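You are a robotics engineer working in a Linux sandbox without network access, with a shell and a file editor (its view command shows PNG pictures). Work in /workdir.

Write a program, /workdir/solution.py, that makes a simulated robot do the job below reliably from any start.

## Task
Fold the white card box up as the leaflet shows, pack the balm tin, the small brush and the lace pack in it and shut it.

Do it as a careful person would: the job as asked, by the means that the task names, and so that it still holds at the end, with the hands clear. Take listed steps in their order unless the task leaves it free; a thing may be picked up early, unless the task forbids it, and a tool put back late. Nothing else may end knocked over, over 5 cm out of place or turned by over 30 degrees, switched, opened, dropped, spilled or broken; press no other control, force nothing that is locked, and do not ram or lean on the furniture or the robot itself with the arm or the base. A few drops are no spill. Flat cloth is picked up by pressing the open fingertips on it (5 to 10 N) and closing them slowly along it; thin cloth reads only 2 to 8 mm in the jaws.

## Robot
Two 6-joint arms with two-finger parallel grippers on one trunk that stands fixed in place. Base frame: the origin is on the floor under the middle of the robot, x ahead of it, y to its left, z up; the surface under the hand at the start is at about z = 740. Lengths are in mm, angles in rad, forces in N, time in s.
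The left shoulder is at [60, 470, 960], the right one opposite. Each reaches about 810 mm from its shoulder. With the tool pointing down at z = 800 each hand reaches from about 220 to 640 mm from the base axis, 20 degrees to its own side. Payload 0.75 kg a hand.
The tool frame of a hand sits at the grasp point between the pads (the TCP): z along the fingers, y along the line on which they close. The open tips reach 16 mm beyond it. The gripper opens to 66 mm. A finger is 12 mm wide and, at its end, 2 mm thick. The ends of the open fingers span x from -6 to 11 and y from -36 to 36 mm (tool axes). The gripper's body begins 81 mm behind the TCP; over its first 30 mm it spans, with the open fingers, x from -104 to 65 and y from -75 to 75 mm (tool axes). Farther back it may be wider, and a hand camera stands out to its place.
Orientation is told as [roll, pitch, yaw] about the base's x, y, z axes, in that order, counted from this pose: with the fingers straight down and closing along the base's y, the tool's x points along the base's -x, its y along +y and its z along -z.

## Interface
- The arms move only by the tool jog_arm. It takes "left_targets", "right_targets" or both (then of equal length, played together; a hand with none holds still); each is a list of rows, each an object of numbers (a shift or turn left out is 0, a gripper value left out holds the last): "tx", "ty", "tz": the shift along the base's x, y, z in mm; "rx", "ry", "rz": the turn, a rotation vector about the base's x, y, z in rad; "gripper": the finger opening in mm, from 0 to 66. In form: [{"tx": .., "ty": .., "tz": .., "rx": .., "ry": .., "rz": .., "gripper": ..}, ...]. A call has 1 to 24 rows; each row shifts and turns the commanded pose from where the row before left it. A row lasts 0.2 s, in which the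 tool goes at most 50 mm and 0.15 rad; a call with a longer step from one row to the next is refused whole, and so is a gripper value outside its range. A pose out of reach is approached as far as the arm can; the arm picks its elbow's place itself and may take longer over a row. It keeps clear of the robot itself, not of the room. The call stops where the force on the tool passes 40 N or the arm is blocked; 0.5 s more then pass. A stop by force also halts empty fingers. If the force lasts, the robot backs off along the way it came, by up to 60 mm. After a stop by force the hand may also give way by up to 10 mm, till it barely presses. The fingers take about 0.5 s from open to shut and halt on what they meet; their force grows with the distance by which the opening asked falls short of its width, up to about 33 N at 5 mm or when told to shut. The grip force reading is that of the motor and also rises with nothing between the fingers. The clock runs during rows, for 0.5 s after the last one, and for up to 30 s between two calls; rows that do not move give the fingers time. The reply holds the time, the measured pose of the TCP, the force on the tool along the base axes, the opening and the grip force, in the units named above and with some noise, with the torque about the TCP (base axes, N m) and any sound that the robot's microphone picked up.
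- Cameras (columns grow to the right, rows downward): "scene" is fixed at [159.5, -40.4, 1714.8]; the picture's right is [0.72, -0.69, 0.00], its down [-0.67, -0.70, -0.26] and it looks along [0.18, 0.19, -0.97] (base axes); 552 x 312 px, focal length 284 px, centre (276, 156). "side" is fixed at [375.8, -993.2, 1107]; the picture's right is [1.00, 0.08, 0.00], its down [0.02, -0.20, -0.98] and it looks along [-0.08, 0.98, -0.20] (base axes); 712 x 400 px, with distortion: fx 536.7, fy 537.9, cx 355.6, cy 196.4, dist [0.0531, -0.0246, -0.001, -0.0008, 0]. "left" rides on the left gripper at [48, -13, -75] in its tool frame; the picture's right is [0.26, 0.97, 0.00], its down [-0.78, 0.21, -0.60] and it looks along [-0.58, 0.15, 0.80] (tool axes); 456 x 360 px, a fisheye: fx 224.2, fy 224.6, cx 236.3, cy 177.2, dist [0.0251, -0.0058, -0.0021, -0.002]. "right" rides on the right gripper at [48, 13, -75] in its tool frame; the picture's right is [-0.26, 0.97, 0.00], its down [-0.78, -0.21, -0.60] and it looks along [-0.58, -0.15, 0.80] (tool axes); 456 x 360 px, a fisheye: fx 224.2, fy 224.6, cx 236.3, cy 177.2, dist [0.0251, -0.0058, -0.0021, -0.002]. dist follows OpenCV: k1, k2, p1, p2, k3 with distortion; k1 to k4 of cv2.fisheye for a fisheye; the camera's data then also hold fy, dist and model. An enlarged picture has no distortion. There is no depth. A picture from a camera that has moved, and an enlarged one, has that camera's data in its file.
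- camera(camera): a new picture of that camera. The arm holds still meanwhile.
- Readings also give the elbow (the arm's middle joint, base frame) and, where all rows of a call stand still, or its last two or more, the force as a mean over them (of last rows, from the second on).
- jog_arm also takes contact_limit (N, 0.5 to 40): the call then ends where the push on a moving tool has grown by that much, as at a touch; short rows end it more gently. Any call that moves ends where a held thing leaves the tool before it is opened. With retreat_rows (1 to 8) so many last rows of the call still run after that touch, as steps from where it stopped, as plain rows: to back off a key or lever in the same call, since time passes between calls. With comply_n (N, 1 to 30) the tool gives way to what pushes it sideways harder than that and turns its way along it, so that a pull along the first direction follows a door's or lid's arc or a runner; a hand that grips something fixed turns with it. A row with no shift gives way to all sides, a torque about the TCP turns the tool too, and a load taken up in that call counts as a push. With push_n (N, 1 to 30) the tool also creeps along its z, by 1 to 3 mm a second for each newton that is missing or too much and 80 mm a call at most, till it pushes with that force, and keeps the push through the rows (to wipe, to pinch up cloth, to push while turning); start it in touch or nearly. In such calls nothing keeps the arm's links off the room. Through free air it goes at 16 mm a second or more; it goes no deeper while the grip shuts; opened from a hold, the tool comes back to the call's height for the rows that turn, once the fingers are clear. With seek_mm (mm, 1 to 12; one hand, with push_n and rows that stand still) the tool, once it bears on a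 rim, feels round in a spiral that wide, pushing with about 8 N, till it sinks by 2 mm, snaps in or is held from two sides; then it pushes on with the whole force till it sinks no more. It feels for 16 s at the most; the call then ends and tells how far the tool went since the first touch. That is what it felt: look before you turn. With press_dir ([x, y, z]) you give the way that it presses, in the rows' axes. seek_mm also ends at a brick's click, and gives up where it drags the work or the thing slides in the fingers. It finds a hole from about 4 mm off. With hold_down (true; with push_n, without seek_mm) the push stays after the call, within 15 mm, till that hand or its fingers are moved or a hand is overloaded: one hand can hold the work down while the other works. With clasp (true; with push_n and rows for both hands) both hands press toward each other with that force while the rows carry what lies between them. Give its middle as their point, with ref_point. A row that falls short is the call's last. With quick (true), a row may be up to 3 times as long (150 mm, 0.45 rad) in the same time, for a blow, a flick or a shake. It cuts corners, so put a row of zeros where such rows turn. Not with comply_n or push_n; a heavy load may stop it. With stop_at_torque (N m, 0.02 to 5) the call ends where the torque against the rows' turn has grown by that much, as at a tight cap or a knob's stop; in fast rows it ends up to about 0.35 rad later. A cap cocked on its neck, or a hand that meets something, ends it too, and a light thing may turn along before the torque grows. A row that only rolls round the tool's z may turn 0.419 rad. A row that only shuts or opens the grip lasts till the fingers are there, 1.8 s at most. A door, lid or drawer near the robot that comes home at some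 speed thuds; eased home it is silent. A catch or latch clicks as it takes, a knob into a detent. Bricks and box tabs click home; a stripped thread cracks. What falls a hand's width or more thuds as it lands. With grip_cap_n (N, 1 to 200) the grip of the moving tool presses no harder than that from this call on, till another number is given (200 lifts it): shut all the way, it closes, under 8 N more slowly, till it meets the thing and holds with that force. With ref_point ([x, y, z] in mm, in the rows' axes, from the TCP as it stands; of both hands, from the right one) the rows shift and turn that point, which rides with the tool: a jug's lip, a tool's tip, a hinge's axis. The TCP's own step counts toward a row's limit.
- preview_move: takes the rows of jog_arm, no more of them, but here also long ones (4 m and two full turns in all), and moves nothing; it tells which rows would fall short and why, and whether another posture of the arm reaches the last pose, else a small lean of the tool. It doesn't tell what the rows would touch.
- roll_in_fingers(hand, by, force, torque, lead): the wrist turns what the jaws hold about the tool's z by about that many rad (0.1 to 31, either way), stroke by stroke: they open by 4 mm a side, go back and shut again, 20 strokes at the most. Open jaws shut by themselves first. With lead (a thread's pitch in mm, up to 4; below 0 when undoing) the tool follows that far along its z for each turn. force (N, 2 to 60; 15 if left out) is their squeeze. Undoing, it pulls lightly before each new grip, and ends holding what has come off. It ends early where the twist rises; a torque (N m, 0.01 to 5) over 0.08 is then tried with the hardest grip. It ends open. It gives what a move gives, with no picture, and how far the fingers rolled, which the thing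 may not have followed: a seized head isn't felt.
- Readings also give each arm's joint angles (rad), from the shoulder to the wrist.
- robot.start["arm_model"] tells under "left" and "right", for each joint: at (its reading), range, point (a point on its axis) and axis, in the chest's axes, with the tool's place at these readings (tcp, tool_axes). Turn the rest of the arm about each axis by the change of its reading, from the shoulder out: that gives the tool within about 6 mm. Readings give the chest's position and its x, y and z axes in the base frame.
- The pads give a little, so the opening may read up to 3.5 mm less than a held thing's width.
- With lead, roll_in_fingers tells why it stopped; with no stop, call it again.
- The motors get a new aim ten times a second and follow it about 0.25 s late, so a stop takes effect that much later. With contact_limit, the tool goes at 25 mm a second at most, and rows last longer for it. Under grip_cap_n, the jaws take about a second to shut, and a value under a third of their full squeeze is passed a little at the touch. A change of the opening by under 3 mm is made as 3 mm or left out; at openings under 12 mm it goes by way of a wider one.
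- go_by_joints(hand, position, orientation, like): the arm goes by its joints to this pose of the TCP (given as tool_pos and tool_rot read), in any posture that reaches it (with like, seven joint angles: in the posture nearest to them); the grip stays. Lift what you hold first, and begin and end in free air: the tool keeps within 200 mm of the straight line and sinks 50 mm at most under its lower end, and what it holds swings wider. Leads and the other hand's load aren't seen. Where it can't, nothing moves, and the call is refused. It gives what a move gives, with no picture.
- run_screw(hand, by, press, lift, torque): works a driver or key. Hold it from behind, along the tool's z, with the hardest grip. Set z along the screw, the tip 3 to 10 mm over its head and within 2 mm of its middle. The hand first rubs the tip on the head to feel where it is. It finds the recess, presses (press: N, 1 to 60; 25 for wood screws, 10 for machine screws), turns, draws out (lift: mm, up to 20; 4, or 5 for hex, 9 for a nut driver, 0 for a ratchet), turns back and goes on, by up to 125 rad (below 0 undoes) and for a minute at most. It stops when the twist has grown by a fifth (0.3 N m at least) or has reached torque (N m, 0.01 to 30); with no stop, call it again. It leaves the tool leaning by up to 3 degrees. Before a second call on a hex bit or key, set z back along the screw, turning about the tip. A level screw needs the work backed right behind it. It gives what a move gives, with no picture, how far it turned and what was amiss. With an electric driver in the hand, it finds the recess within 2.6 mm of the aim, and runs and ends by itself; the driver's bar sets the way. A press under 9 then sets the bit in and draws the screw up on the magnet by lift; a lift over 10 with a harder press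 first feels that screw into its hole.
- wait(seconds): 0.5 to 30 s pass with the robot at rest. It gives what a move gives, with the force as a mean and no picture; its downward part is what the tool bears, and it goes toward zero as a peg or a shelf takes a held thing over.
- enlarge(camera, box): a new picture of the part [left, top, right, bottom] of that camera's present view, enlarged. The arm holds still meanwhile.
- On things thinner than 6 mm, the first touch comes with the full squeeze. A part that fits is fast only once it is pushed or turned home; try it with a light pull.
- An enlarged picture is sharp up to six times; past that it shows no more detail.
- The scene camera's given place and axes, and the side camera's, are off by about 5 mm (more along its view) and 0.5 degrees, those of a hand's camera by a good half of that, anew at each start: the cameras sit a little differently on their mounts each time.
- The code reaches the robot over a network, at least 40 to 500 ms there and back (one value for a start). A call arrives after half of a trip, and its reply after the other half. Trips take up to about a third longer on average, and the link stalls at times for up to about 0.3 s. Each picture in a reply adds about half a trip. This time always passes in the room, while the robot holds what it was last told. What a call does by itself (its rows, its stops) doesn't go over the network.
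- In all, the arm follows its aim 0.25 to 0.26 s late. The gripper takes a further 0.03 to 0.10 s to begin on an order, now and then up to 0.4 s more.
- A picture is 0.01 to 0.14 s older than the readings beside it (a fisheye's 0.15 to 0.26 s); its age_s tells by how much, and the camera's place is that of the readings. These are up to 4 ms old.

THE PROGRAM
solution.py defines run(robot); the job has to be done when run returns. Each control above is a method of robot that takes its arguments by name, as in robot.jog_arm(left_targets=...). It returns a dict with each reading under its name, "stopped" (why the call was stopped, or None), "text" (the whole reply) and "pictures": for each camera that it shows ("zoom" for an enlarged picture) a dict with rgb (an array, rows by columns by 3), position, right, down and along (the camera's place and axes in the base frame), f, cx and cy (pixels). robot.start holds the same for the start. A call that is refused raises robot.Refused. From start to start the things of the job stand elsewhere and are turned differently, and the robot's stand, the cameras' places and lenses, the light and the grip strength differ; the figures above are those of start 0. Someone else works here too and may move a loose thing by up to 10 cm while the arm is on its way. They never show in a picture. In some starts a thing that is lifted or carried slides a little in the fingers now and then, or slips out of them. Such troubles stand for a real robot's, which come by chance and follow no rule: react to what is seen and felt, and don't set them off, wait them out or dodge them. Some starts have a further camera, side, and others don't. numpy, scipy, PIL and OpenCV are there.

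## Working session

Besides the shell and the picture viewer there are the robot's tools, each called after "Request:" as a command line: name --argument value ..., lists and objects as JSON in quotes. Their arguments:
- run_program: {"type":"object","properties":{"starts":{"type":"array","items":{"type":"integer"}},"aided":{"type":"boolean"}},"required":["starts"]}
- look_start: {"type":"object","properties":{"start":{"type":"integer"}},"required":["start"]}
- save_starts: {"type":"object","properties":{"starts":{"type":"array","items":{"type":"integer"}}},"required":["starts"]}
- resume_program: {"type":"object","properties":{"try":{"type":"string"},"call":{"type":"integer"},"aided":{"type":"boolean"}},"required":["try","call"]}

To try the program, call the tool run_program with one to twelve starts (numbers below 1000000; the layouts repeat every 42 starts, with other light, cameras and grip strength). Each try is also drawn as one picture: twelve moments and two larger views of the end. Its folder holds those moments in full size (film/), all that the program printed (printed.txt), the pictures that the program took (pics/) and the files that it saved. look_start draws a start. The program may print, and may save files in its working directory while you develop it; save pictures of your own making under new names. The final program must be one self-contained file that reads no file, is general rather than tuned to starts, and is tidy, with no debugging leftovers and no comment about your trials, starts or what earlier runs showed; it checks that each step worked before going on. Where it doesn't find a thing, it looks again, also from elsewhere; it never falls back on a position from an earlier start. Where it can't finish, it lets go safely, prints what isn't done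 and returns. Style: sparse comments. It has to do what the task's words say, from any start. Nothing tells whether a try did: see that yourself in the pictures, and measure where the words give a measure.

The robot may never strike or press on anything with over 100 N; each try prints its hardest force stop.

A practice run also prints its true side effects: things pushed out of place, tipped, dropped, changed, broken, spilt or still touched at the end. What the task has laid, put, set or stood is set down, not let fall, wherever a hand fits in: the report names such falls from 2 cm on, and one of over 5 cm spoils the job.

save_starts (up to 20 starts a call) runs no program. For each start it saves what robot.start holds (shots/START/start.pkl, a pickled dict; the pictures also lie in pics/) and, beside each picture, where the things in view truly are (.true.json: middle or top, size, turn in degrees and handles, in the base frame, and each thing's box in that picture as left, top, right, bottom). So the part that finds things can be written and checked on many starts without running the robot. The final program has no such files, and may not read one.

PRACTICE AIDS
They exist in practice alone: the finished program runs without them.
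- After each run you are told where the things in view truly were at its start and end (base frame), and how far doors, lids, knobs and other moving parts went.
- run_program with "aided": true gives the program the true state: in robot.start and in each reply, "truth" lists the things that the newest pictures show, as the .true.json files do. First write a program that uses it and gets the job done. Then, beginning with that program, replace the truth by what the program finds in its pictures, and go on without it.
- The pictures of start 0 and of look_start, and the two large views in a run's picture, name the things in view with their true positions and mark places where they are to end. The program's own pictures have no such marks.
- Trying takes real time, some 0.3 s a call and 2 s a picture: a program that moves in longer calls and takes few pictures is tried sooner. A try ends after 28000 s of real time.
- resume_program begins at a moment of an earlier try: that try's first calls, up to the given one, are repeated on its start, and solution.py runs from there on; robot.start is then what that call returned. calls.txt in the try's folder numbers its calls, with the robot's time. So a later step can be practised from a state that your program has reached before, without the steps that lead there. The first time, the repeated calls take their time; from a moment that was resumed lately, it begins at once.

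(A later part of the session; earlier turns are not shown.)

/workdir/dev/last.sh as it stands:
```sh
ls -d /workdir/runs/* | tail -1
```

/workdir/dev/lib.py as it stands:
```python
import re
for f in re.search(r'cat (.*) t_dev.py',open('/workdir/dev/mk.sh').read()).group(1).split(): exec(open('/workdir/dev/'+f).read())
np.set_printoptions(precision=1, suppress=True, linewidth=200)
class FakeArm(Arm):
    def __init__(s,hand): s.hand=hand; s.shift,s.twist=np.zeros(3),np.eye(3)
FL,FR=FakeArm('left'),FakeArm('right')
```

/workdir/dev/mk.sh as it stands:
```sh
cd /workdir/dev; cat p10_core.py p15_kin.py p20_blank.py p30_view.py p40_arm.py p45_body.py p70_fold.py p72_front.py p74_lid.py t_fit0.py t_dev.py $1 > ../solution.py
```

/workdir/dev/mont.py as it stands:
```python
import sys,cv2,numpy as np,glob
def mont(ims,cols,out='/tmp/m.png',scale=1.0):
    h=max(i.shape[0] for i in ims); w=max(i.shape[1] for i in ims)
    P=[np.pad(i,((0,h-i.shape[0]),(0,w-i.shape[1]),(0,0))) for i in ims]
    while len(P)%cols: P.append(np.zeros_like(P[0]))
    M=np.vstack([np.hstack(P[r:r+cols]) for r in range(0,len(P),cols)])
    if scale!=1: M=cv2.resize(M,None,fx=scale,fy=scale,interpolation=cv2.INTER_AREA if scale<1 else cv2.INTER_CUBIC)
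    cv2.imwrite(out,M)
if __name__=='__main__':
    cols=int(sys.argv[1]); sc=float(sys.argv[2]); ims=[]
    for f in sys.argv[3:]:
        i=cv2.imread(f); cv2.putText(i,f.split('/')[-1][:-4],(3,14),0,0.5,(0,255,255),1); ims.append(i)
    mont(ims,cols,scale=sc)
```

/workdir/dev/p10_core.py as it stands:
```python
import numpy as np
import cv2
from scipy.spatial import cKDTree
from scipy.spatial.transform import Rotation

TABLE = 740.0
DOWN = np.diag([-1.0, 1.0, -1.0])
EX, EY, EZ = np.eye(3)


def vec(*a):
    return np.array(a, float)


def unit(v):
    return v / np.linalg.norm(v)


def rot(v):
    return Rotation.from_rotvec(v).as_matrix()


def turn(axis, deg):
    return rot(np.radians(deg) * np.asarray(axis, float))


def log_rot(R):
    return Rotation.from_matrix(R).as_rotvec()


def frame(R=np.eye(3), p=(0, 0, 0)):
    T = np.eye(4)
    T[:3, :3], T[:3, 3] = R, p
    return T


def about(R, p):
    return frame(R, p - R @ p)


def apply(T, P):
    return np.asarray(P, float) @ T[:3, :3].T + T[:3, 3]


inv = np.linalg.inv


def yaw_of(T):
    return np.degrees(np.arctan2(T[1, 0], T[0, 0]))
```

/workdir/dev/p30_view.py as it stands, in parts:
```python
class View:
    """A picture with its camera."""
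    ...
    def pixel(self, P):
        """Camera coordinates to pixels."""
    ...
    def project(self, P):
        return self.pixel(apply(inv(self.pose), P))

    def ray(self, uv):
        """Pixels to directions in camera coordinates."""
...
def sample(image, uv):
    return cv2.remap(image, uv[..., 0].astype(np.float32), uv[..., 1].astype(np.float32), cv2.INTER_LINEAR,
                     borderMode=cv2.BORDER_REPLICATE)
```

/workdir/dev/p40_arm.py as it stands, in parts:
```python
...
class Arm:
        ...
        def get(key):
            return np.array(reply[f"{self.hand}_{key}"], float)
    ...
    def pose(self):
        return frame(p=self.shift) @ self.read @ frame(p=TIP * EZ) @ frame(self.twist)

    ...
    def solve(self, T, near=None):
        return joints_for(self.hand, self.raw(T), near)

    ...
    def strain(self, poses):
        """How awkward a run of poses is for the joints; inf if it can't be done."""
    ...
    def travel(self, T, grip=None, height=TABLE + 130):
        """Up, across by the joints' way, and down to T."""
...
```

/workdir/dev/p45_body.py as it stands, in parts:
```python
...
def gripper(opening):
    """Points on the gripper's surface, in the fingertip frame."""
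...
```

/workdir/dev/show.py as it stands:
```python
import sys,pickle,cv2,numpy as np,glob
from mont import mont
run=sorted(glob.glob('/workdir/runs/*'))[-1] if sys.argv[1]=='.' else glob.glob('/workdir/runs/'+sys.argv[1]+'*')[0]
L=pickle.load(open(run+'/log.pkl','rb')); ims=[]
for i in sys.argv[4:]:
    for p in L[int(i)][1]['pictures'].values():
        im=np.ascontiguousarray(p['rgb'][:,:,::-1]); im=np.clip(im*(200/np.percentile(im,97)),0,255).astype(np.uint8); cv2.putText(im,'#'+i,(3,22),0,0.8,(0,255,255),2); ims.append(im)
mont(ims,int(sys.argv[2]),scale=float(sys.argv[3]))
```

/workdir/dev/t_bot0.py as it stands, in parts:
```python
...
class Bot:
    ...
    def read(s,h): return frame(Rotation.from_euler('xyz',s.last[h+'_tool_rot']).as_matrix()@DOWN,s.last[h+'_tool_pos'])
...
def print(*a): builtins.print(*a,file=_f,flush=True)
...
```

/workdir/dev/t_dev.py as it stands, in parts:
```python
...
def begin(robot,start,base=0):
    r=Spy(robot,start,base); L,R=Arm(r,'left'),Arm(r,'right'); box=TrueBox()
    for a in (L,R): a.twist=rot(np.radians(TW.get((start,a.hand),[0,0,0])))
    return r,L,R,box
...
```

Request:
run_program --starts '[9]' --aided true

```text
start 9: the program ran to its end; ended at 97 s after 83 calls; force stops 0; side effects: none; picture: runs/044_start9/film.png
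truly, at the start (base frame, mm): white card box middle [471.0, 230.0, 741.0], turned 15.0 degrees; balm tin middle [405.0, -40.0, 750.0], turned 173.0 degrees; white card box inside top [471.0, 232.0, 743.0], turned 15.0 degrees; small brush middle [304.0, 63.0, 750.0], turned -100.0 degrees; lace pack middle [547.0, -58.0, 749.0], turned -156.0 degrees; white card box back wall middle [447.0, 323.0, 741.0], turned to -0.0 degrees (shut 90.0, open 0.0); white card box left back ear middle [335.0, 293.0, 741.0], turned to 0.0 degrees (shut 90.0, open 0.0); white card box left side middle [359.0, 200.0, 741.0], turned to 0.0 degrees (shut 90.0, open 0.0); white card box lid middle [423.0, 411.0, 741.0], turned to -0.0 degrees (shut 90.0, open 0.0); white card box left lid wing middle [321.0, 387.0, 741.0], turned to 0.0 degrees (shut 90.0, open 0.0); white card box right back ear middle [559.0, 352.0, 741.0], turned to 0.0 degrees (shut 90.0, open 0.0); white card box front wall middle [496.0, 137.0, 741.0], turned to -0.0 degrees (shut 90.0, open 0.0); white card box left front ear middle [384.0, 106.0, 741.0], turned to -0.0 degrees (shut 90.0, open 0.0); white card box right side middle [584.0, 260.0, 741.0], turned to 0.0 degrees (shut 90.0, open 0.0); white card box right lid wing middle [525.0, 441.0, 741.0], turned to 0.0 degrees (shut 90.0, open 0.0); white card box wall top middle [503.0, 110.0, 741.0], turned to -0.0 degrees (shut 90.0, open 0.0)
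truly, at the end (base frame, mm): white card box middle [493.0, 232.0, 742.0], turned 13.0 degrees; balm tin middle [405.0, -40.0, 750.0], turned 173.0 degrees; white card box inside top [492.0, 234.0, 743.0], turned 13.0 degrees; small brush middle [304.0, 63.0, 750.0], turned -100.0 degrees; lace pack middle [547.0, -58.0, 749.0], turned -156.0 degrees; white card box right lid wing middle [552.0, 442.0, 742.0], turned to 0.3 degrees (shut 90.0, open 0.0); white card box lid middle [450.0, 415.0, 741.0], turned to 0.0 degrees (shut 90.0, open 0.0); white card box right back ear middle [584.0, 352.0, 742.0], turned to 0.2 degrees (shut 90.0, open 0.0); white card box lid flap middle [431.0, 499.0, 742.0], turned to 0.4 degrees (shut 90.0, open 0.0); white card box back wall middle [471.0, 326.0, 742.0], turned to -0.0 degrees (shut 90.0, open 0.0); white card box right side middle [606.0, 259.0, 742.0], turned to 0.1 degrees (shut 90.0, open 0.0); white card box left lid wing middle [347.0, 394.0, 742.0], turned to 0.2 degrees (shut 90.0, open 0.0); white card box left back ear middle [358.0, 299.0, 742.0], turned to 0.2 degrees (shut 90.0, open 0.0); white card box left side middle [380.0, 206.0, 742.0], turned to 0.2 degrees (shut 90.0, open 0.0); white card box right front ear middle [628.0, 164.0, 742.0], turned to 0.0 degrees (shut 90.0, open 0.0); white card box front wall middle [515.0, 139.0, 741.0], turned to 0.0 degrees (shut 90.0, open 0.0)
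truly, parts that move: white card box back wall turns from 90 (shut) to 0 (open) degrees: -0 at the start, -0.2 to -0 on the way, -0 at the end; white card box left back ear turns from 90 (shut) to 0 (open) degrees: 0 at the start, 0 to 0.2 on the way, 0.2 at the end; white card box left side turns from 90 (shut) to 0 (open) degrees: 0 at the start, 0 to 0.3 on the way, 0.2 at the end; white card box lid turns from 90 (shut) to 0 (open) degrees: -0 at the start, -0 to 0.1 on the way, 0 at the end; white card box left lid wing turns from 90 (shut) to 0 (open) degrees: 0 at the start, 0 to 1.3 on the way, 0.2 at the end; white card box right back ear turns from 90 (shut) to 0 (open) degrees: 0 at the start, 0 to 0.2 on the way, 0.2 at the end; white card box front wall turns from 90 (shut) to 0 (open) degrees: -0 at the start, -0 to -0 on the way, 0 at the end; white card box left front ear turns from 90 (shut) to 0 (open) degrees: -0 at the start, -0 to -0 on the way, 0 at the end
```

```bash
cd /workdir/dev; cat $(sh last.sh)/out.txt | cut -c1-150
```

```text
#6 call 6 look L  471 230 741 15 0 fit 255 248 [ 0.4 -0.3 -2.6] [0.  1.7 3.9]
wingR 10 True -0.5
#11 call 11 look wingR  471 230 741 15 0 fit 301 295 [-0.4 -2.7 -2.8] [0.8 1.8 4. ]
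#18 pressed wingR 0.0 [ 68.5 199.   -0.5] [133.1 198.9  -4.5] w64.8 g0.1 [-11.7   0.8  17.1] (471.0, 230.0, 741.0, 15.0, 0)
#20 gripped wingR 0.1 [ 73.3 198.3  -1.1] [129.1 198.2  -4.3] w55.9 g9.1 [-6.4  0.6 14.1] (473.0, 231.0, 742.0, 15.0, 0)
#22 to 1 wingR 5.6 [ 73.6 198.8  -1.5] [129.3 198.8  -0.9] w55.7 g8.7 [-3.2  1.2 22.4] (473.0, 231.0, 742.0, 15.0, 0)
#24 to 5 wingR 0.4 [ 68.6 200.6  -1.6] [122.5 201.4   3.2] w54.1 g2.5 [-3.1  0.5 21.2] (476.0, 231.0, 742.0, 14.0, 0)
#26 to 9 wingR 0.5 [ 70.  200.3  -1.4] [105.6 200.6   4.3] w36.1 g2.2 [-1.7 -0.4 19.2] (484.0, 232.0, 742.0, 14.0, 0)
#28 to 13 wingR 0.5 [ 70.1 200.   -1.2] [ 80.2 200.3   1.3] w10.4 g1.0 [-1.6 -1.1 13.2] (493.0, 235.0, 742.0, 13.0, 0)
#32 call 32 look wingR  488 235 742 14 0 fit 311 298 [-0.7 -2.7 -2.8] [0.8 1.7 3.9]
wingL 10 False 0
#36 call 36 look wingL  488 235 742 14 0 fit 437 417 [-1.1 -2.7 -3. ] [0.3 1.4 4.2]
#43 pressed wingL 0.2 [-65.4 199.7   0.1] [-131.3  199.8   -4.2] w66.0 g0.1 [-8.9  3.1 23.6] (488.0, 235.0, 742.0, 14.0, 0)
#45 gripped wingL 0.2 [-77.4 199.2  -1.9] [-131.2  199.8   -4.6] w53.9 g7.9 [-15.2   2.6  34.1] (488.0, 235.0, 742.0, 14.0, 0)
#47 to 1 wingL 0.8 [-90.5 199.   -1.4] [-129.9  198.5   -1. ] w39.4 g1.4 [-4.9  1.6  3.7] (498.0, 234.0, 742.0, 13.0, 0)
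#49 to 5 wingL 0.0 [-94.1 198.1  -1.1] [-103.5  198.1   -0.4] w9.4 g0.7 [-2.   0.8  7.7] (494.0, 235.0, 742.0, 14.0, 0)
#53 call 53 look wingL  494 235 742 14 0 fit 427 403 [-1.2 -2.9 -2.7] [0.4 1.4 4.4]
wingR 16 True 0
#58 call 58 look wingR  494 235 742 14 0 fit 300 292 [-0.3 -2.8 -2.7] [0.8 1.8 3.9]
#69 pressed wingR 0.6 [ 67.6 200.5  -0.4] [130.9 201.1  -4.6] w63.5 g0.1 [-5.5  0.3 17.1] (494.0, 235.0, 742.0, 14.0, 0)
#71 gripped wingR 2.9 [ 91.8 201.   -1. ] [128.2 201.2  -2.4] w36.4 g14.8 [ 6.9  0.4 12.3] (490.0, 234.0, 742.0, 14.0, 0)
#73 to 1 wingR 7.0 [ 92.2 201.3  -0.9] [128.5 201.6   0.3] w36.4 g14.7 [ 4.4  1.7 19.4] (490.0, 234.0, 742.0, 14.0, 0)
#75 to 5 wingR 10.8 [ 92.  201.5  -0.6] [128.  201.9   3. ] w36.2 g15.2 [-0.2  0.8 21.9] (490.0, 234.0, 742.0, 14.0, 0)
#77 to 9 wingR 13.7 [ 91.8 202.3  -0.5] [127.7 202.7   5.6] w36.4 g14.6 [-2.   2.2 23.2] (490.0, 234.0, 742.0, 14.0, 0)
#79 to 13 wingR 0.1 [ 91.6 202.7  -0.9] [ 91.6 202.7  -0.9] w0.0 g0.1 [-2.3  0.3 15.3] (497.0, 237.0, 742.0, 12.0, 0)
#83 call 83 look wingR  493 232 742 13 0 fit 269 258 [ 0.9 -3.7 -2.7] [0.7 1.8 4.3]
```

```bash
cd /workdir/dev; python3 show.py . 4 0.72 18 20 22 24 43 45 47 49 69 71 75 77
```

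```text
(no output)
```

View /tmp/m.png

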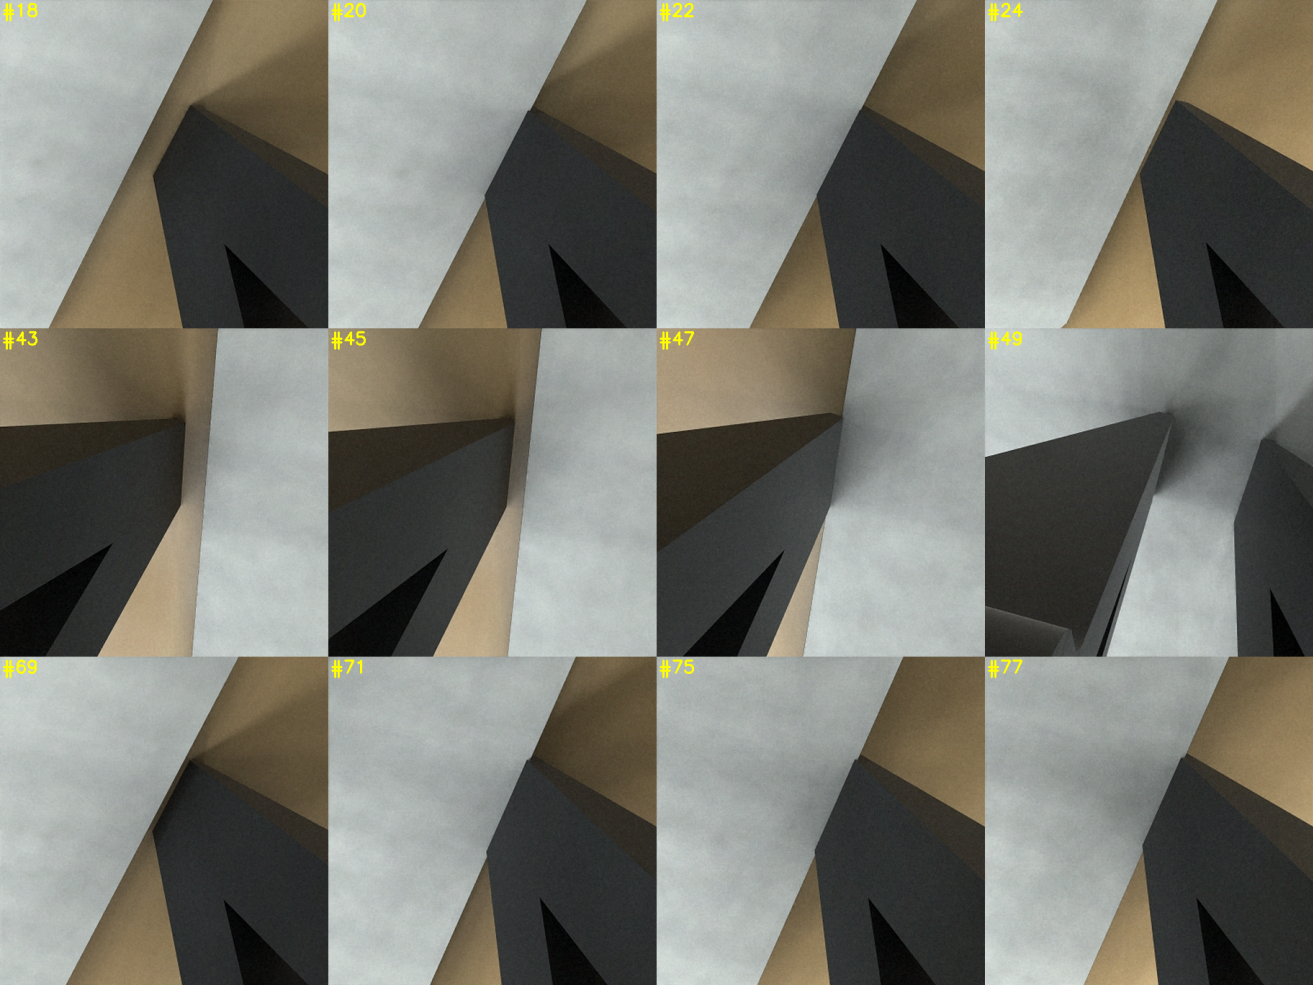

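```bash
cd /workdir/dev; cat > d6.py <<'E'
exec(open('lib.py').read())
import pickle
from mont import mont
ims=[]
for s,h in ((0,'left'),(4,'left'),(12,'left'),(17,'left'),(9,'right'),(12,'right')):
    st=pickle.load(open(f'/workdir/shots/{s}/start.pkl','rb')); v=View(st['pictures'][h])
    T=frame(Rotation.from_euler('xyz',st[h+'_tool_rot']).as_matrix()@DOWN,st[h+'_tool_pos']); C=inv(T)@v.pose
    print(s,h,C[:3,3],np.degrees(log_rot(C[:3,:3])),v.focal,v.centre,st[h+'_width'])
    im=cv2.resize(v.rgb[:,:,::-1],None,fx=1.6,fy=1.6,interpolation=cv2.INTER_CUBIC); im=(255*(im/255.)**0.6).astype(np.uint8)
    w=st[h+'_width']
    for x in (-6,6):
        for y in (-w/2,w/2):
            u=v.project(apply(T,vec(x,y,16))); cv2.circle(im,tuple(np.round((u+.5)*1.6-.5).astype(int)),2,(0,0,255),-1)
    ims.append(im[220:])
mont(ims,2,scale=0.9)
E
python3 d6.py
```

```text
0 left [ 48.6 -13.3 -74.5] [-31.1 -24.   72.5] [224.2 224.6] [235.8 176.7] 65.9
4 left [ 48.8 -13.4 -74.8] [-31.2 -24.   72.5] [224.2 224.6] [235.8 176.7] 65.9
12 left [ 48.8 -13.4 -75. ] [-31.3 -24.   72.4] [224.2 224.6] [235.8 176.7] 66.1
17 left [ 48.4 -13.8 -74.9] [-31.2 -24.   72.5] [224.2 224.6] [235.8 176.7] 66.0
9 right [ 49.3  12.5 -75.3] [-25.8 -33.4 100.7] [224.2 224.6] [235.8 176.7] 66.0
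12 right [ 47.6  13.1 -75.1] [-25.9 -33.4 100.8] [224.2 224.6] [235.8 176.7] 66.1
```

View /tmp/m.png

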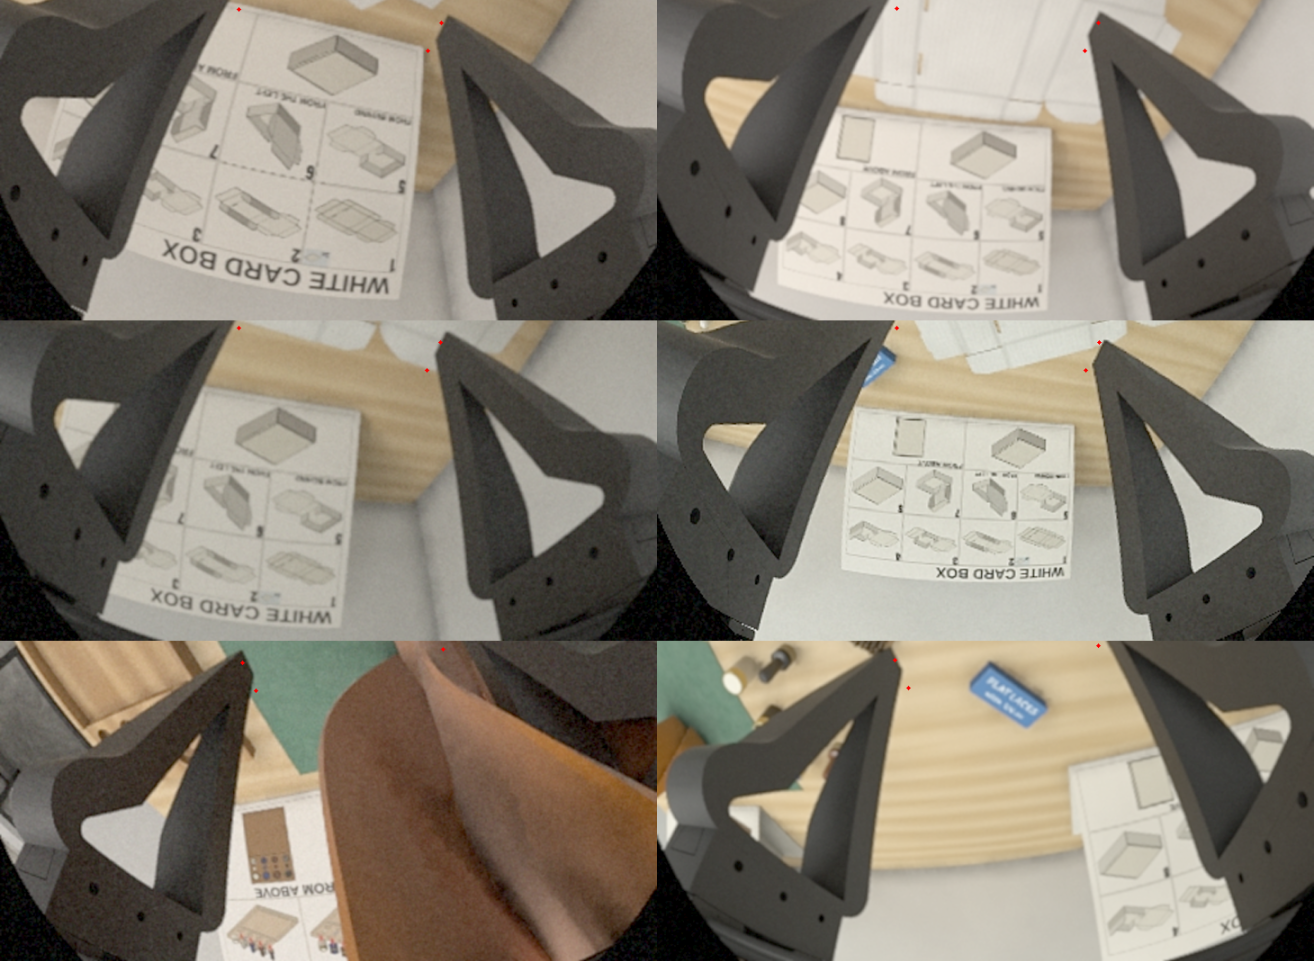

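```bash
cd /workdir/dev; cat > d7.py <<'E'
exec(open('lib.py').read())
import pickle
from mont import mont
def apex(v,T,y):
    u0=v.project(apply(T,vec(-6,y,16))); way=unit(u0-v.project(apply(T,vec(3,y*1.15,0))))
    g=np.arange(-22,22,0.25); uv=u0+np.stack(np.meshgrid(g,g),-1)
    im=sample(cv2.GaussianBlur(v.rgb.astype(np.float32).mean(-1),(0,0),0.5),uv)
    lo,hi=np.percentile(im,(5,70)); m=(im<lo+0.35*(hi-lo)).astype(np.uint8)
    n,lab=cv2.connectedComponents(m); 
    if n<2: return None,im,0
    k=np.bincount(lab[m>0]).argmax(); P=uv[lab==k]; d=P@way
    p=P[d>d.max()-0.7].mean(0); vis=cv2.cvtColor(np.clip(im*200/hi,0,255).astype(np.uint8),cv2.COLOR_GRAY2BGR); cv2.circle(vis,tuple(((p-u0+22)*4).astype(int)),2,(0,0,255),-1)
    return p,vis,hi/lo
ims=[]; out={'left':[],'right':[]}
for s in range(40):
  for h in ('left','right'):
    st=pickle.load(open(f'/workdir/shots/{s}/start.pkl','rb')); v=View(st['pictures'][h])
    T=frame(Rotation.from_euler('xyz',st[h+'_tool_rot']).as_matrix()@DOWN,st[h+'_tool_pos']); C=inv(T)@v.pose
    r=[apex(v,T,y) for y in (-33,33)]
    if s<12: ims+=[x[1] for x in r]
    if min(x[2] for x in r)<2: continue
    D=np.array([C[:3,:3]@v.ray(x[0]) for x in r]); D/=D[:,2:]
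    k=66/(D[1,1]-D[0,1]); P=C[:3,3]+k*D; mid=P.mean(0); out[h].append([*mid,np.degrees((P[1,0]-P[0,0])/66)])
    if h=='left' and s in (0,4,9,12,17,18,2): print(s,mid,out[h][-1][3].round(1))
for h in out: a=np.array(out[h]); print(h,len(a),np.median(a,0),1.48*np.median(abs(a-np.median(a,0)),0))
mont(ims,12,scale=0.6)
E
python3 d7.py
```

```text
0 [ 3.  -1.5 10.9] -0.8
2 [-0.8  0.4 16.2] -2.6
4 [ 2.3 -1.7 15.1] -1.2
9 [ 1.6 -0.5 12.9] -2.0
12 [ 2.8 -0.3 14.4] -0.3
17 [-9.2  0.9 14.6] 12.8
18 [-0.6 -0.5 12.8] -0.6
left 40 [ 0.3 -0.6 14.4 -1.4] [2.  1.7 2.2 0.8]
right 38 [-0.2  0.6 15.9  1. ] [3.1 2.  2.7 1.3]
```

View /tmp/m.png

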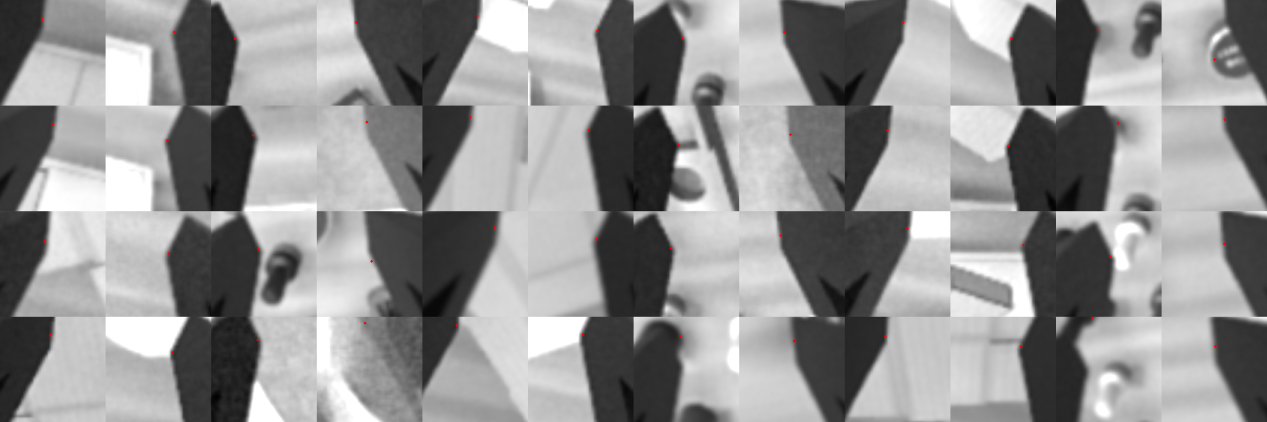

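```bash
cd /workdir/dev; cat > d8.py <<'E'
exec(open('lib.py').read())
import pickle
from mont import mont
from scipy.optimize import least_squares
def lines(g,w):
    xf,xn,sf,t,sx,sy=g; out=[]
    for s in (-1,1):
        far,near,outer=vec(xf,s*w/2,0),vec(xn,s*w/2,0),vec(xn,s*(w/2+t),0)
        out+=[(far+vec(-sf,0,-1)*2,far+vec(-sf,0,-1)*50,20,s),(near+0.15*(far-near),near+0.85*(far-near),6,s),(outer+vec(sx,s*sy,-1)*22,outer+vec(sx,s*sy,-1)*2,12,s)]
    return out
def points(g,w):
    P,Q,S=[],[],[]
    for a,b,n,s in lines(g,w):
        k=np.linspace(0,1,n)[:,None]; P.append(a+k*(b-a)); Q.append(P[-1]+0.1*unit(b-a)); S+=[s]*n
    return np.vstack(P),np.vstack(Q),np.array(S)
def proj(v,C,x,g,w):
    M=inv(frame(rot(x[3:]),x[:3])@C); P,Q,S=points(g,w); u=v.pixel(apply(M,P)); t=v.pixel(apply(M,Q))-u; t/=np.linalg.norm(t,axis=1)[:,None]
    return u,np.c_[t[:,1],-t[:,0]]*-S[:,None]
def find(im,u,n,L):
    ks=np.arange(-L-1,L+1.01,0.25); p=sample(im,u[:,None]+ks[None,:,None]*n[:,None]); d=p[:,8:]-p[:,:-8]; kk=ks[4:-4]
    j=(d*np.exp(-0.5*(kk/L)**2)/(p[:,:-8]+10)**0.7).argmax(1); r=np.arange(len(j))
    near=abs(kk[None]-kk[j][:,None])<1.6; wgt=np.maximum(d,0)**3*near+1e-9
    off=(wgt*kk).sum(1)/wgt.sum(1)
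    return u+off[:,None]*n,(d[r,j]>12)
data=[]
for s in range(40):
  for h in ('left','right'):
    st=pickle.load(open(f'/workdir/shots/{s}/start.pkl','rb')); v=View(st['pictures'][h])
    T=frame(Rotation.from_euler('xyz',st[h+'_tool_rot']).as_matrix()@DOWN,st[h+'_tool_pos'])@frame(p=16*EZ)
    data.append(dict(s=s,h=h,v=v,C=inv(T)@v.pose,im=cv2.GaussianBlur(v.rgb.astype(np.float32).mean(-1),(0,0),0.6),x=np.zeros(6)))
g=vec(0,10,0.39,1.5,0.39,0.4); S=vec(3,3,3,.025,.025,.025)
def res(d,x,g,sc):
    u,n=proj(d['v'],d['C'],x,g,66); e=((d['e']-u)*n).sum(1)*d['ok']
    return np.r_[np.sign(e)*np.sqrt(np.log1p((e/sc)**2))*1.0,x/S*d.get('pw',1)]
for it,L in enumerate((14,10,6,4,3,3,2,2)):
    for d in data:
        u,n=proj(d['v'],d['C'],d['x'],g,66); d['e'],d['ok']=find(d['im'],u,n,L)
        d['x']=least_squares(lambda x:res(d,x,g,max(0.3,L/5)),d['x'],x_scale=S,max_nfev=15).x
    for _ in range(2):
      H=np.zeros((6,6)); b=np.zeros(6); Js=[]
      for d in data:
        z=np.r_[d['x'],g]; f=lambda z:res(d,z[:6],z[6:],max(0.3,L/5)); r=f(z); J=np.stack([(f(z+1e-5*e)-r)/1e-5 for e in np.eye(12)],1)
        A=J.T@J; B=J.T@r; K=A[6:,:6]@inv(A[:6,:6]); H+=A[6:,6:]-K@A[:6,6:]; b+=B[6:]-K@B[:6]; Js.append((A,B))
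      dg=-np.linalg.solve(H+np.diag([.01,.01,1,1,100,100]),b); g=g+dg
      for d,(A,B) in zip(data,Js): d['x']=d['x']-np.linalg.solve(A[:6,:6],B[:6]+A[:6,6:]@dg)
    print(L,g.round(3).tolist())
ims=[]
for d in data:
    u,n=proj(d['v'],d['C'],d['x'],g,66); e=((d['e']-u)*n).sum(1); d['q']=(abs(e)<0.5)&d['ok']
    if d['h']=='left' and d['s'] in (0,4,9,12,17,18,2): print(d['s'],d['x'][:3],np.degrees(d['x'][3:]).round(2).tolist(),d['q'].mean().round(2),np.median(abs(e)).round(2))
    if d['s'] in (0,12):
        im=cv2.resize(d['v'].rgb[:,:,::-1],None,fx=2,fy=2,interpolation=cv2.INTER_CUBIC)
        for p,k in zip(u,d['q']): cv2.circle(im,tuple(np.round(p*2+.5).astype(int)),1,(0,255,0) if k else (0,0,255),-1)
        ims.append(im[200:620,100:800])
for h in ('left','right'):
    X=np.array([d['x'] for d in data if d['h']==h and d['q'].mean()>0.7]); X[:,3:]*=57.3; print(h,len(X),X.mean(0),X.std(0))
mont(ims,2,scale=0.8)
E
python3 d8.py
```

```text
14 [-0.683, 8.832, 0.23, -0.779, 0.289, 0.351]
10 [-1.411, 9.549, 0.166, -3.095, 0.254, 0.322]
6 [-1.461, 9.232, 0.166, -1.682, 0.259, 0.264]
4 [-1.496, 8.704, 0.165, 0.099, 0.269, 0.228]
3 [-1.51, 8.487, 0.165, 0.934, 0.271, 0.215]
3 [-1.507, 8.472, 0.164, 1.087, 0.272, 0.208]
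2 [-1.515, 8.336, 0.164, 1.571, 0.273, 0.204]
2 [-1.515, 8.327, 0.164, 1.616, 0.273, 0.205]
0 [-3.   1.6  4. ] [1.71, -0.53, 0.78] 1.0 0.07
2 [ 2.6 -0.1 -1.8] [1.94, 0.52, 0.8] 0.97 0.07
4 [-1.6  1.9 -0.1] [1.52, -0.13, 0.39] 1.0 0.08
9 [-1.3  0.7  1.5] [2.02, -0.51, 0.67] 1.0 0.08
12 [-1.9  0.4 -0.1] [1.72, -0.14, 0.87] 1.0 0.07
17 [-0.1  0.5  2.4] [1.94, -0.13, 0.94] 0.99 0.08
18 [0.4 0.6 2. ] [1.84, -0.45, 0.52] 1.0 0.08
left 40 [ 0.1  1.   0.5  1.7 -0.1  0.7] [2.3 1.7 2.3 0.3 0.3 0.2]
right 39 [-0.1 -0.6  0.9 -1.8 -0.  -0.7] [2.5 1.6 3.  0.3 0.4 0.2]
```

```bash
cd /workdir/runs; for s in 0 4 9 12 17 18; do echo start $s; grep -E "look (wingR|wingL|flap|sideL)" 043_start$s/out.txt | sed -E 's/.* look ([a-zA-Z]+) .* fit /\1 /' | awk '!seen[$1]++'; done; cd ../dev; sed -e 's/xf,xn,sf,t,sx,sy=g; out=\[\]/xf,xn,sf,t,sx,sy,dy,fy=g; out=[]; w=w+2*dy/; s/vec(-sf,0,-1)/vec(-sf,s*fy,-1)/g; s/g=vec(0,10,0.39,1.5,0.39,0.4)/g=vec(-1.5,8.3,0.164,1.6,0.273,0.205,0,0)/; s/np.zeros((6,6)); b=np.zeros(6)/np.zeros((8,8)); b=np.zeros(8)/; s/np.eye(12)/np.eye(14)/; s/\[.01,.01,1,1,100,100\]/[.01,.01,1,1,10,10,.1,10]/; s/(14,10,6,4,3,3,2,2)/(14,10,6,4,3,3,2,2,2,2)/' d8.py > d9.py; python3 d9.py | tail -11
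```

```text
start 0
wingR 152 136 [ 1.3  0.7 -5.5] [ 0.9  1.2 -1.7]
wingL 424 397 [ 0.5 -4.  -4.3] [-0.9 -1.3 -2.3]
flap 86 86 [ 1.5 -0.4 -5.4] [ 0.9 -2.2 -1.8]
sideL 225 217 [-2.3  1.8 -3.7] [ 0.5  2.2 -2. ]
start 4
wingR 293 278 [ 3.  -1.5 -0.7] [ 1.8  1.9 -0.9]
wingL 405 386 [ 0.7 -1.9 -1.6] [ 1.7  1.1 -0.3]
flap 83 83 [-0.8  0.5  0. ] [-1.   1.9 -1.2]
sideL 220 213 [-0.   4.4  0.2] [-1.  -1.8 -0.9]
start 9
wingR 300 292 [-0.9 -2.5 -2.4] [0.7 1.8 3.9]
wingL 438 419 [ 0.8 -1.1 -2.7] [0.3 1.5 4.9]
flap 80 80 [ 2.2  1.4 -2.5] [-0.7  0.   4.7]
sideL 204 199 [-0.9  4.3 -2.2] [ 1.2 -1.7  4.2]
start 12
wingR 279 265 [ 1.9 -2.9  0.2] [-2.4  4.   0.2]
wingL 429 409 [-0.3  0.8 -0.4] [-2.   3.6  1.4]
flap 79 78 [3.2 0.7 2.5] [-2.9 -0.6  0.6]
sideL 233 229 [ 2.  -5.2  0.5] [ 4.  -1.1  0.9]
start 17
wingR 295 286 [ 2.8  2.5 -3.7] [-3.7  4.   7. ]
wingL 424 399 [ 2.8  1.2 -4.4] [-4.   2.2  7.9]
flap 139 138 [ 3.4  4.5 -1.9] [3.1 3.8 7.3]
sideL 201 155 [13.9  0.1 -4.2] [-0.2 -0.9  6.1]
start 18
wingR 310 299 [-2.5  0.7 -2.4] [ 1.1 -1.4 -0.8]
wingL 425 407 [-1.1  0.3 -3.3] [ 0.9 -1.2 -0.4]
flap 86 86 [-3.6  0.6 -3.1] [ 1.1 -0.2 -1. ]
sideL 198 191 [-0.7  4.3 -1.7] [-1.   0.2 -0.2]
2 [-1.889, 7.736, 0.351, 2.772, 0.216, 0.391, 0.349, 0.095]
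2 [-1.89, 7.737, 0.351, 2.773, 0.216, 0.391, 0.349, 0.095]
0 [-2.9  1.4  3.5] [0.07, -0.16, 0.15] 1.0 0.05
2 [ 2.6 -0.6 -2.4] [0.09, 0.3, 0.07] 0.97 0.08
4 [-1.6  1.5 -0.9] [-0.16, 0.07, -0.25] 1.0 0.07
9 [-1.3  0.3  0.9] [0.35, -0.16, 0.03] 0.99 0.07
12 [-1.9  0.  -0.7] [-0.1, 0.06, 0.21] 1.0 0.06
17 [-0.   0.1  1.8] [0.11, -0.06, 0.2] 0.99 0.08
18 [0.4 0.3 1.5] [0.02, -0.42, -0.18] 1.0 0.06
left 40 [ 0.2  0.6 -0.1 -0.  -0.1  0. ] [2.3 1.7 2.3 0.2 0.2 0.2]
right 39 [-0.1 -0.2  0.3 -0.1  0.  -0. ] [2.5 1.7 3.1 0.2 0.2 0.2]
```

```bash
cd /workdir/dev; cat > e36.py <<'E'
def run(robot):
    r,L,R,box=begin(robot,None); DEV['quiet']=True
    rng=np.random.default_rng(1); n=0
    for k in range(200):
        at=vec(rng.uniform(-70,70),rng.uniform(-120,200),rng.uniform(60,130))
        R0=turn(EY,rng.uniform(-35,35))@turn(EX,rng.uniform(-35,35)) if k%3 else np.eye(3)
        T=box.pose@frame(R0@turn(EZ,rng.uniform(-150,150))@DOWN,at)
        P=apply(T,gripper(66))
        if L.strain([T])>1.5 or P[:,2].min()<775 or P[:,0].min()<215 or P[:,0].max()>box.pose[0,3]+150: continue
        L.travel(T,66); r.wait(seconds=0.5); r.camera(camera='left'); n+=1
        if n==24: break
E
sh mk.sh e36.py
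```

```text
(no output)
```

Request:
run_program --starts '[12,17,9]' --aided true

```text
start 12: the program ran to its end; ended at 172 s after 121 calls; force stops 0; side effects: none; picture: runs/045_start12/film.png
truly, at the start (base frame, mm): white card box middle [392.0, 300.0, 741.0], turned -7.0 degrees; balm tin middle [303.0, -1.0, 750.0], turned -113.0 degrees; white card box inside top [392.0, 302.0, 743.0], turned -7.0 degrees; small brush middle [383.0, -189.0, 750.0], turned -138.0 degrees; lace pack middle [504.0, -46.0, 749.0], turned 39.0 degrees; white card box back wall middle [404.0, 395.0, 741.0], turned to -0.0 degrees (shut 90.0, open 0.0); white card box left side middle [277.0, 313.0, 741.0], turned to 0.0 degrees (shut 90.0, open 0.0); white card box left back ear middle [288.0, 409.0, 741.0], turned to 0.0 degrees (shut 90.0, open 0.0); white card box front wall middle [381.0, 204.0, 741.0], turned to -0.0 degrees (shut 90.0, open 0.0); white card box right side middle [508.0, 286.0, 741.0], turned to 0.0 degrees (shut 90.0, open 0.0); white card box right back ear middle [519.0, 381.0, 741.0], turned to 0.0 degrees (shut 90.0, open 0.0); white card box wall top middle [378.0, 177.0, 741.0], turned to -0.0 degrees (shut 90.0, open 0.0); white card box lid middle [414.0, 486.0, 741.0], turned to 0.0 degrees (shut 90.0, open 0.0); white card box left front ear middle [266.0, 217.0, 741.0], turned to -0.0 degrees (shut 90.0, open 0.0); white card box inner wall middle [374.0, 149.0, 741.0], turned to 0.0 degrees (shut 90.0, open 0.0); white card box right front ear middle [496.0, 189.0, 741.0], turned to -0.0 degrees (shut 90.0, open 0.0)
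truly, at the end (base frame, mm): white card box middle [392.0, 300.0, 741.0], turned -7.0 degrees; balm tin middle [303.0, -1.0, 750.0], turned -113.0 degrees; white card box inside top [392.0, 302.0, 743.0], turned -7.0 degrees; small brush middle [383.0, -189.0, 750.0], turned -138.0 degrees; lace pack middle [504.0, -46.0, 749.0], turned 39.0 degrees; white card box right side middle [508.0, 286.0, 741.0], turned to 0.0 degrees (shut 90.0, open 0.0); white card box front wall middle [381.0, 204.0, 741.0], turned to -0.0 degrees (shut 90.0, open 0.0); white card box back wall middle [404.0, 395.0, 741.0], turned to -0.0 degrees (shut 90.0, open 0.0); white card box wall top middle [378.0, 177.0, 741.0], turned to -0.0 degrees (shut 90.0, open 0.0); white card box right front ear middle [496.0, 189.0, 741.0], turned to -0.0 degrees (shut 90.0, open 0.0); white card box right back ear middle [519.0, 381.0, 741.0], turned to 0.0 degrees (shut 90.0, open 0.0); white card box inner wall middle [374.0, 149.0, 741.0], turned to 0.0 degrees (shut 90.0, open 0.0); white card box left side middle [277.0, 313.0, 741.0], turned to 0.0 degrees (shut 90.0, open 0.0); white card box left front ear middle [266.0, 217.0, 741.0], turned to -0.0 degrees (shut 90.0, open 0.0); white card box left back ear middle [288.0, 409.0, 741.0], turned to 0.0 degrees (shut 90.0, open 0.0); white card box lid middle [414.0, 486.0, 741.0], turned to 0.0 degrees (shut 90.0, open 0.0)
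truly, parts that move: white card box back wall turns from 90 (shut) to 0 (open) degrees: -0 at the start, -0 to -0 on the way, -0 at the end; white card box left side turns from 90 (shut) to 0 (open) degrees: 0 at the start, 0 to 0 on the way, 0 at the end; white card box left back ear turns from 90 (shut) to 0 (open) degrees: 0 at the start, 0 to 0 on the way, 0 at the end; white card box front wall turns from 90 (shut) to 0 (open) degrees: -0 at the start, -0 to -0 on the way, -0 at the end; white card box right side turns from 90 (shut) to 0 (open) degrees: 0 at the start, 0 to 0 on the way, 0 at the end; white card box right back ear turns from 90 (shut) to 0 (open) degrees: 0 at the start, 0 to 0 on the way, 0 at the end; white card box wall top turns from 90 (shut) to 0 (open) degrees: -0 at the start, -0 to -0 on the way, -0 at the end; white card box lid turns from 90 (shut) to 0 (open) degrees: 0 at the start, 0 to 0 on the way, 0 at the end

start 17: the program ran to its end; ended at 160 s after 120 calls; force stops 0; side effects: none; picture: runs/045_start17/film.png
truly, at the start (base frame, mm): white card box middle [423.0, 257.0, 741.0], turned 28.0 degrees; balm tin middle [301.0, -36.0, 750.0], turned -87.0 degrees; white card box inside top [423.0, 258.0, 743.0], turned 28.0 degrees; small brush middle [490.0, -35.0, 750.0], turned -26.0 degrees; lace pack middle [605.0, 41.0, 749.0], turned 139.0 degrees; white card box left side middle [321.0, 202.0, 741.0], turned to 0.0 degrees (shut 90.0, open 0.0); blue cream dauber middle [370.0, -235.0, 769.0], turned -90.0 degrees; white card box left front ear middle [368.0, 116.0, 741.0], turned to -0.0 degrees (shut 90.0, open 0.0); white card box left back ear middle [276.0, 286.0, 741.0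], turned to 0.0 degrees (shut 90.0, open 0.0); black cream dauber middle [445.0, -235.0, 769.0], turned -90.0 degrees; white card box front wall middle [469.0, 172.0, 741.0], turned to -0.0 degrees (shut 90.0, open 0.0); white card box wall top middle [482.0, 148.0, 741.0], turned to 0.0 degrees (shut 90.0, open 0.0); white card box back wall middle [378.0, 342.0, 741.0], turned to -0.0 degrees (shut 90.0, open 0.0); white card box inner wall middle [495.0, 123.0, 741.0], turned to 0.0 degrees (shut 90.0, open 0.0); brown cream jar middle [370.0, -305.0, 760.0], turned -90.0 degrees; white card box left lid wing middle [240.0, 374.0, 741.0], turned to 0.0 degrees (shut 90.0, open 0.0)
truly, at the end (base frame, mm): white card box middle [423.0, 257.0, 741.0], turned 28.0 degrees; balm tin middle [301.0, -36.0, 750.0], turned -87.0 degrees; white card box inside top [423.0, 258.0, 743.0], turned 28.0 degrees; small brush middle [490.0, -35.0, 750.0], turned -26.0 degrees; lace pack middle [605.0, 41.0, 749.0], turned 139.0 degrees; white card box back wall middle [378.0, 342.0, 741.0], turned to -0.0 degrees (shut 90.0, open 0.0); white card box left side middle [321.0, 202.0, 741.0], turned to 0.0 degrees (shut 90.0, open 0.0); white card box front wall middle [469.0, 172.0, 741.0], turned to -0.0 degrees (shut 90.0, open 0.0); white card box left back ear middle [276.0, 286.0, 741.0], turned to 0.0 degrees (shut 90.0, open 0.0); white card box right side middle [526.0, 312.0, 741.0], turned to 0.0 degrees (shut 90.0, open 0.0); white card box wall top middle [482.0, 148.0, 741.0], turned to 0.0 degrees (shut 90.0, open 0.0); white card box left front ear middle [368.0, 116.0, 741.0], turned to -0.0 degrees (shut 90.0, open 0.0); white card box right back ear middle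 [480.0, 396.0, 741.0], turned to 0.0 degrees (shut 90.0, open 0.0); white card box inner wall middle [495.0, 123.0, 741.0], turned to 0.0 degrees (shut 90.0, open 0.0); white card box lid middle [335.0, 422.0, 741.0], turned to 0.0 degrees (shut 90.0, open 0.0); white card box right front ear middle [572.0, 226.0, 741.0], turned to -0.0 degrees (shut 90.0, open 0.0)
truly, parts that move: white card box left side turns from 90 (shut) to 0 (open) degrees: 0 at the start, 0 to 0 on the way, 0 at the end; white card box left front ear turns from 90 (shut) to 0 (open) degrees: -0 at the start, -0 to -0 on the way, -0 at the end; white card box left back ear turns from 90 (shut) to 0 (open) degrees: 0 at the start, 0 to 0 on the way, 0 at the end; white card box front wall turns from 90 (shut) to 0 (open) degrees: -0 at the start, -0 to -0 on the way, -0 at the end; white card box wall top turns from 90 (shut) to 0 (open) degrees: 0 at the start, 0 to 0 on the way, 0 at the end; white card box back wall turns from 90 (shut) to 0 (open) degrees: -0 at the start, -0 to -0 on the way, -0 at the end; white card box inner wall turns from 90 (shut) to 0 (open) degrees: 0 at the start, 0 to 0 on the way, 0 at the end; white card box left lid wing turns from 90 (shut) to 0 (open) degrees: 0 at the start, 0 to 0 on the way, 0 at the end

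start 9: the program ran to its end; ended at 231 s after 130 calls; force stops 0; side effects: none; picture: runs/045_start9/film.png
truly, at the start (base frame, mm): white card box middle [471.0, 230.0, 741.0], turned 15.0 degrees; balm tin middle [405.0, -40.0, 750.0], turned 173.0 degrees; white card box inside top [471.0, 232.0, 743.0], turned 15.0 degrees; small brush middle [304.0, 63.0, 750.0], turned -100.0 degrees; lace pack middle [547.0, -58.0, 749.0], turned -156.0 degrees; white card box back wall middle [447.0, 323.0, 741.0], turned to -0.0 degrees (shut 90.0, open 0.0); white card box left back ear middle [335.0, 293.0, 741.0], turned to 0.0 degrees (shut 90.0, open 0.0); white card box left side middle [359.0, 200.0, 741.0], turned to 0.0 degrees (shut 90.0, open 0.0); white card box lid middle [423.0, 411.0, 741.0], turned to -0.0 degrees (shut 90.0, open 0.0); white card box left lid wing middle [321.0, 387.0, 741.0], turned to 0.0 degrees (shut 90.0, open 0.0); white card box right back ear middle [559.0, 352.0, 741.0], turned to 0.0 degrees (shut 90.0, open 0.0); white card box front wall middle [496.0, 137.0, 741.0], turned to -0.0 degrees (shut 90.0, open 0.0); white card box left front ear middle [384.0, 106.0, 741.0], turned to -0.0 degrees (shut 90.0, open 0.0); white card box right side middle [584.0, 260.0, 741.0], turned to 0.0 degrees (shut 90.0, open 0.0); white card box right lid wing middle [525.0, 441.0, 741.0], turned to 0.0 degrees (shut 90.0, open 0.0); white card box wall top middle [503.0, 110.0, 741.0], turned to -0.0 degrees (shut 90.0, open 0.0)
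truly, at the end (base frame, mm): white card box middle [471.0, 230.0, 741.0], turned 15.0 degrees; balm tin middle [405.0, -40.0, 750.0], turned 173.0 degrees; white card box inside top [471.0, 232.0, 743.0], turned 15.0 degrees; small brush middle [304.0, 63.0, 750.0], turned -100.0 degrees; lace pack middle [547.0, -58.0, 749.0], turned -156.0 degrees; white card box back wall middle [447.0, 323.0, 741.0], turned to -0.0 degrees (shut 90.0, open 0.0); white card box left back ear middle [335.0, 293.0, 741.0], turned to 0.0 degrees (shut 90.0, open 0.0); white card box left lid wing middle [321.0, 387.0, 741.0], turned to 0.0 degrees (shut 90.0, open 0.0); white card box lid middle [423.0, 411.0, 741.0], turned to -0.0 degrees (shut 90.0, open 0.0); white card box left side middle [359.0, 200.0, 741.0], turned to 0.0 degrees (shut 90.0, open 0.0); white card box lid flap middle [401.0, 495.0, 741.0], turned to 0.0 degrees (shut 90.0, open 0.0); white card box right back ear middle [559.0, 352.0, 741.0], turned to 0.0 degrees (shut 90.0, open 0.0); white card box right lid wing middle [525.0, 441.0, 741.0], turned to 0.0 degrees (shut 90.0, open 0.0); white card box right side middle [584.0, 260.0, 741.0], turned to 0.0 degrees (shut 90.0, open 0.0); white card box front wall middle [496.0, 137.0, 741.0], turned to -0.0 degrees (shut 90.0, open 0.0); white card box left front ear middle [384.0, 106.0, 741.0], turned to -0.0 degrees (shut 90.0, open 0.0)
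truly, parts that move: white card box back wall turns from 90 (shut) to 0 (open) degrees: -0 at the start, -0 to -0 on the way, -0 at the end; white card box left back ear turns from 90 (shut) to 0 (open) degrees: 0 at the start, 0 to 0 on the way, 0 at the end; white card box left side turns from 90 (shut) to 0 (open) degrees: 0 at the start, 0 to 0 on the way, 0 at the end; white card box lid turns from 90 (shut) to 0 (open) degrees: -0 at the start, -0 to -0 on the way, -0 at the end; white card box left lid wing turns from 90 (shut) to 0 (open) degrees: 0 at the start, 0 to 0 on the way, 0 at the end; white card box right back ear turns from 90 (shut) to 0 (open) degrees: 0 at the start, 0 to 0 on the way, 0 at the end; white card box front wall turns from 90 (shut) to 0 (open) degrees: -0 at the start, -0 to -0 on the way, -0 at the end; white card box left front ear turns from 90 (shut) to 0 (open) degrees: -0 at the start, -0 to -0 on the way, -0 at the end
```

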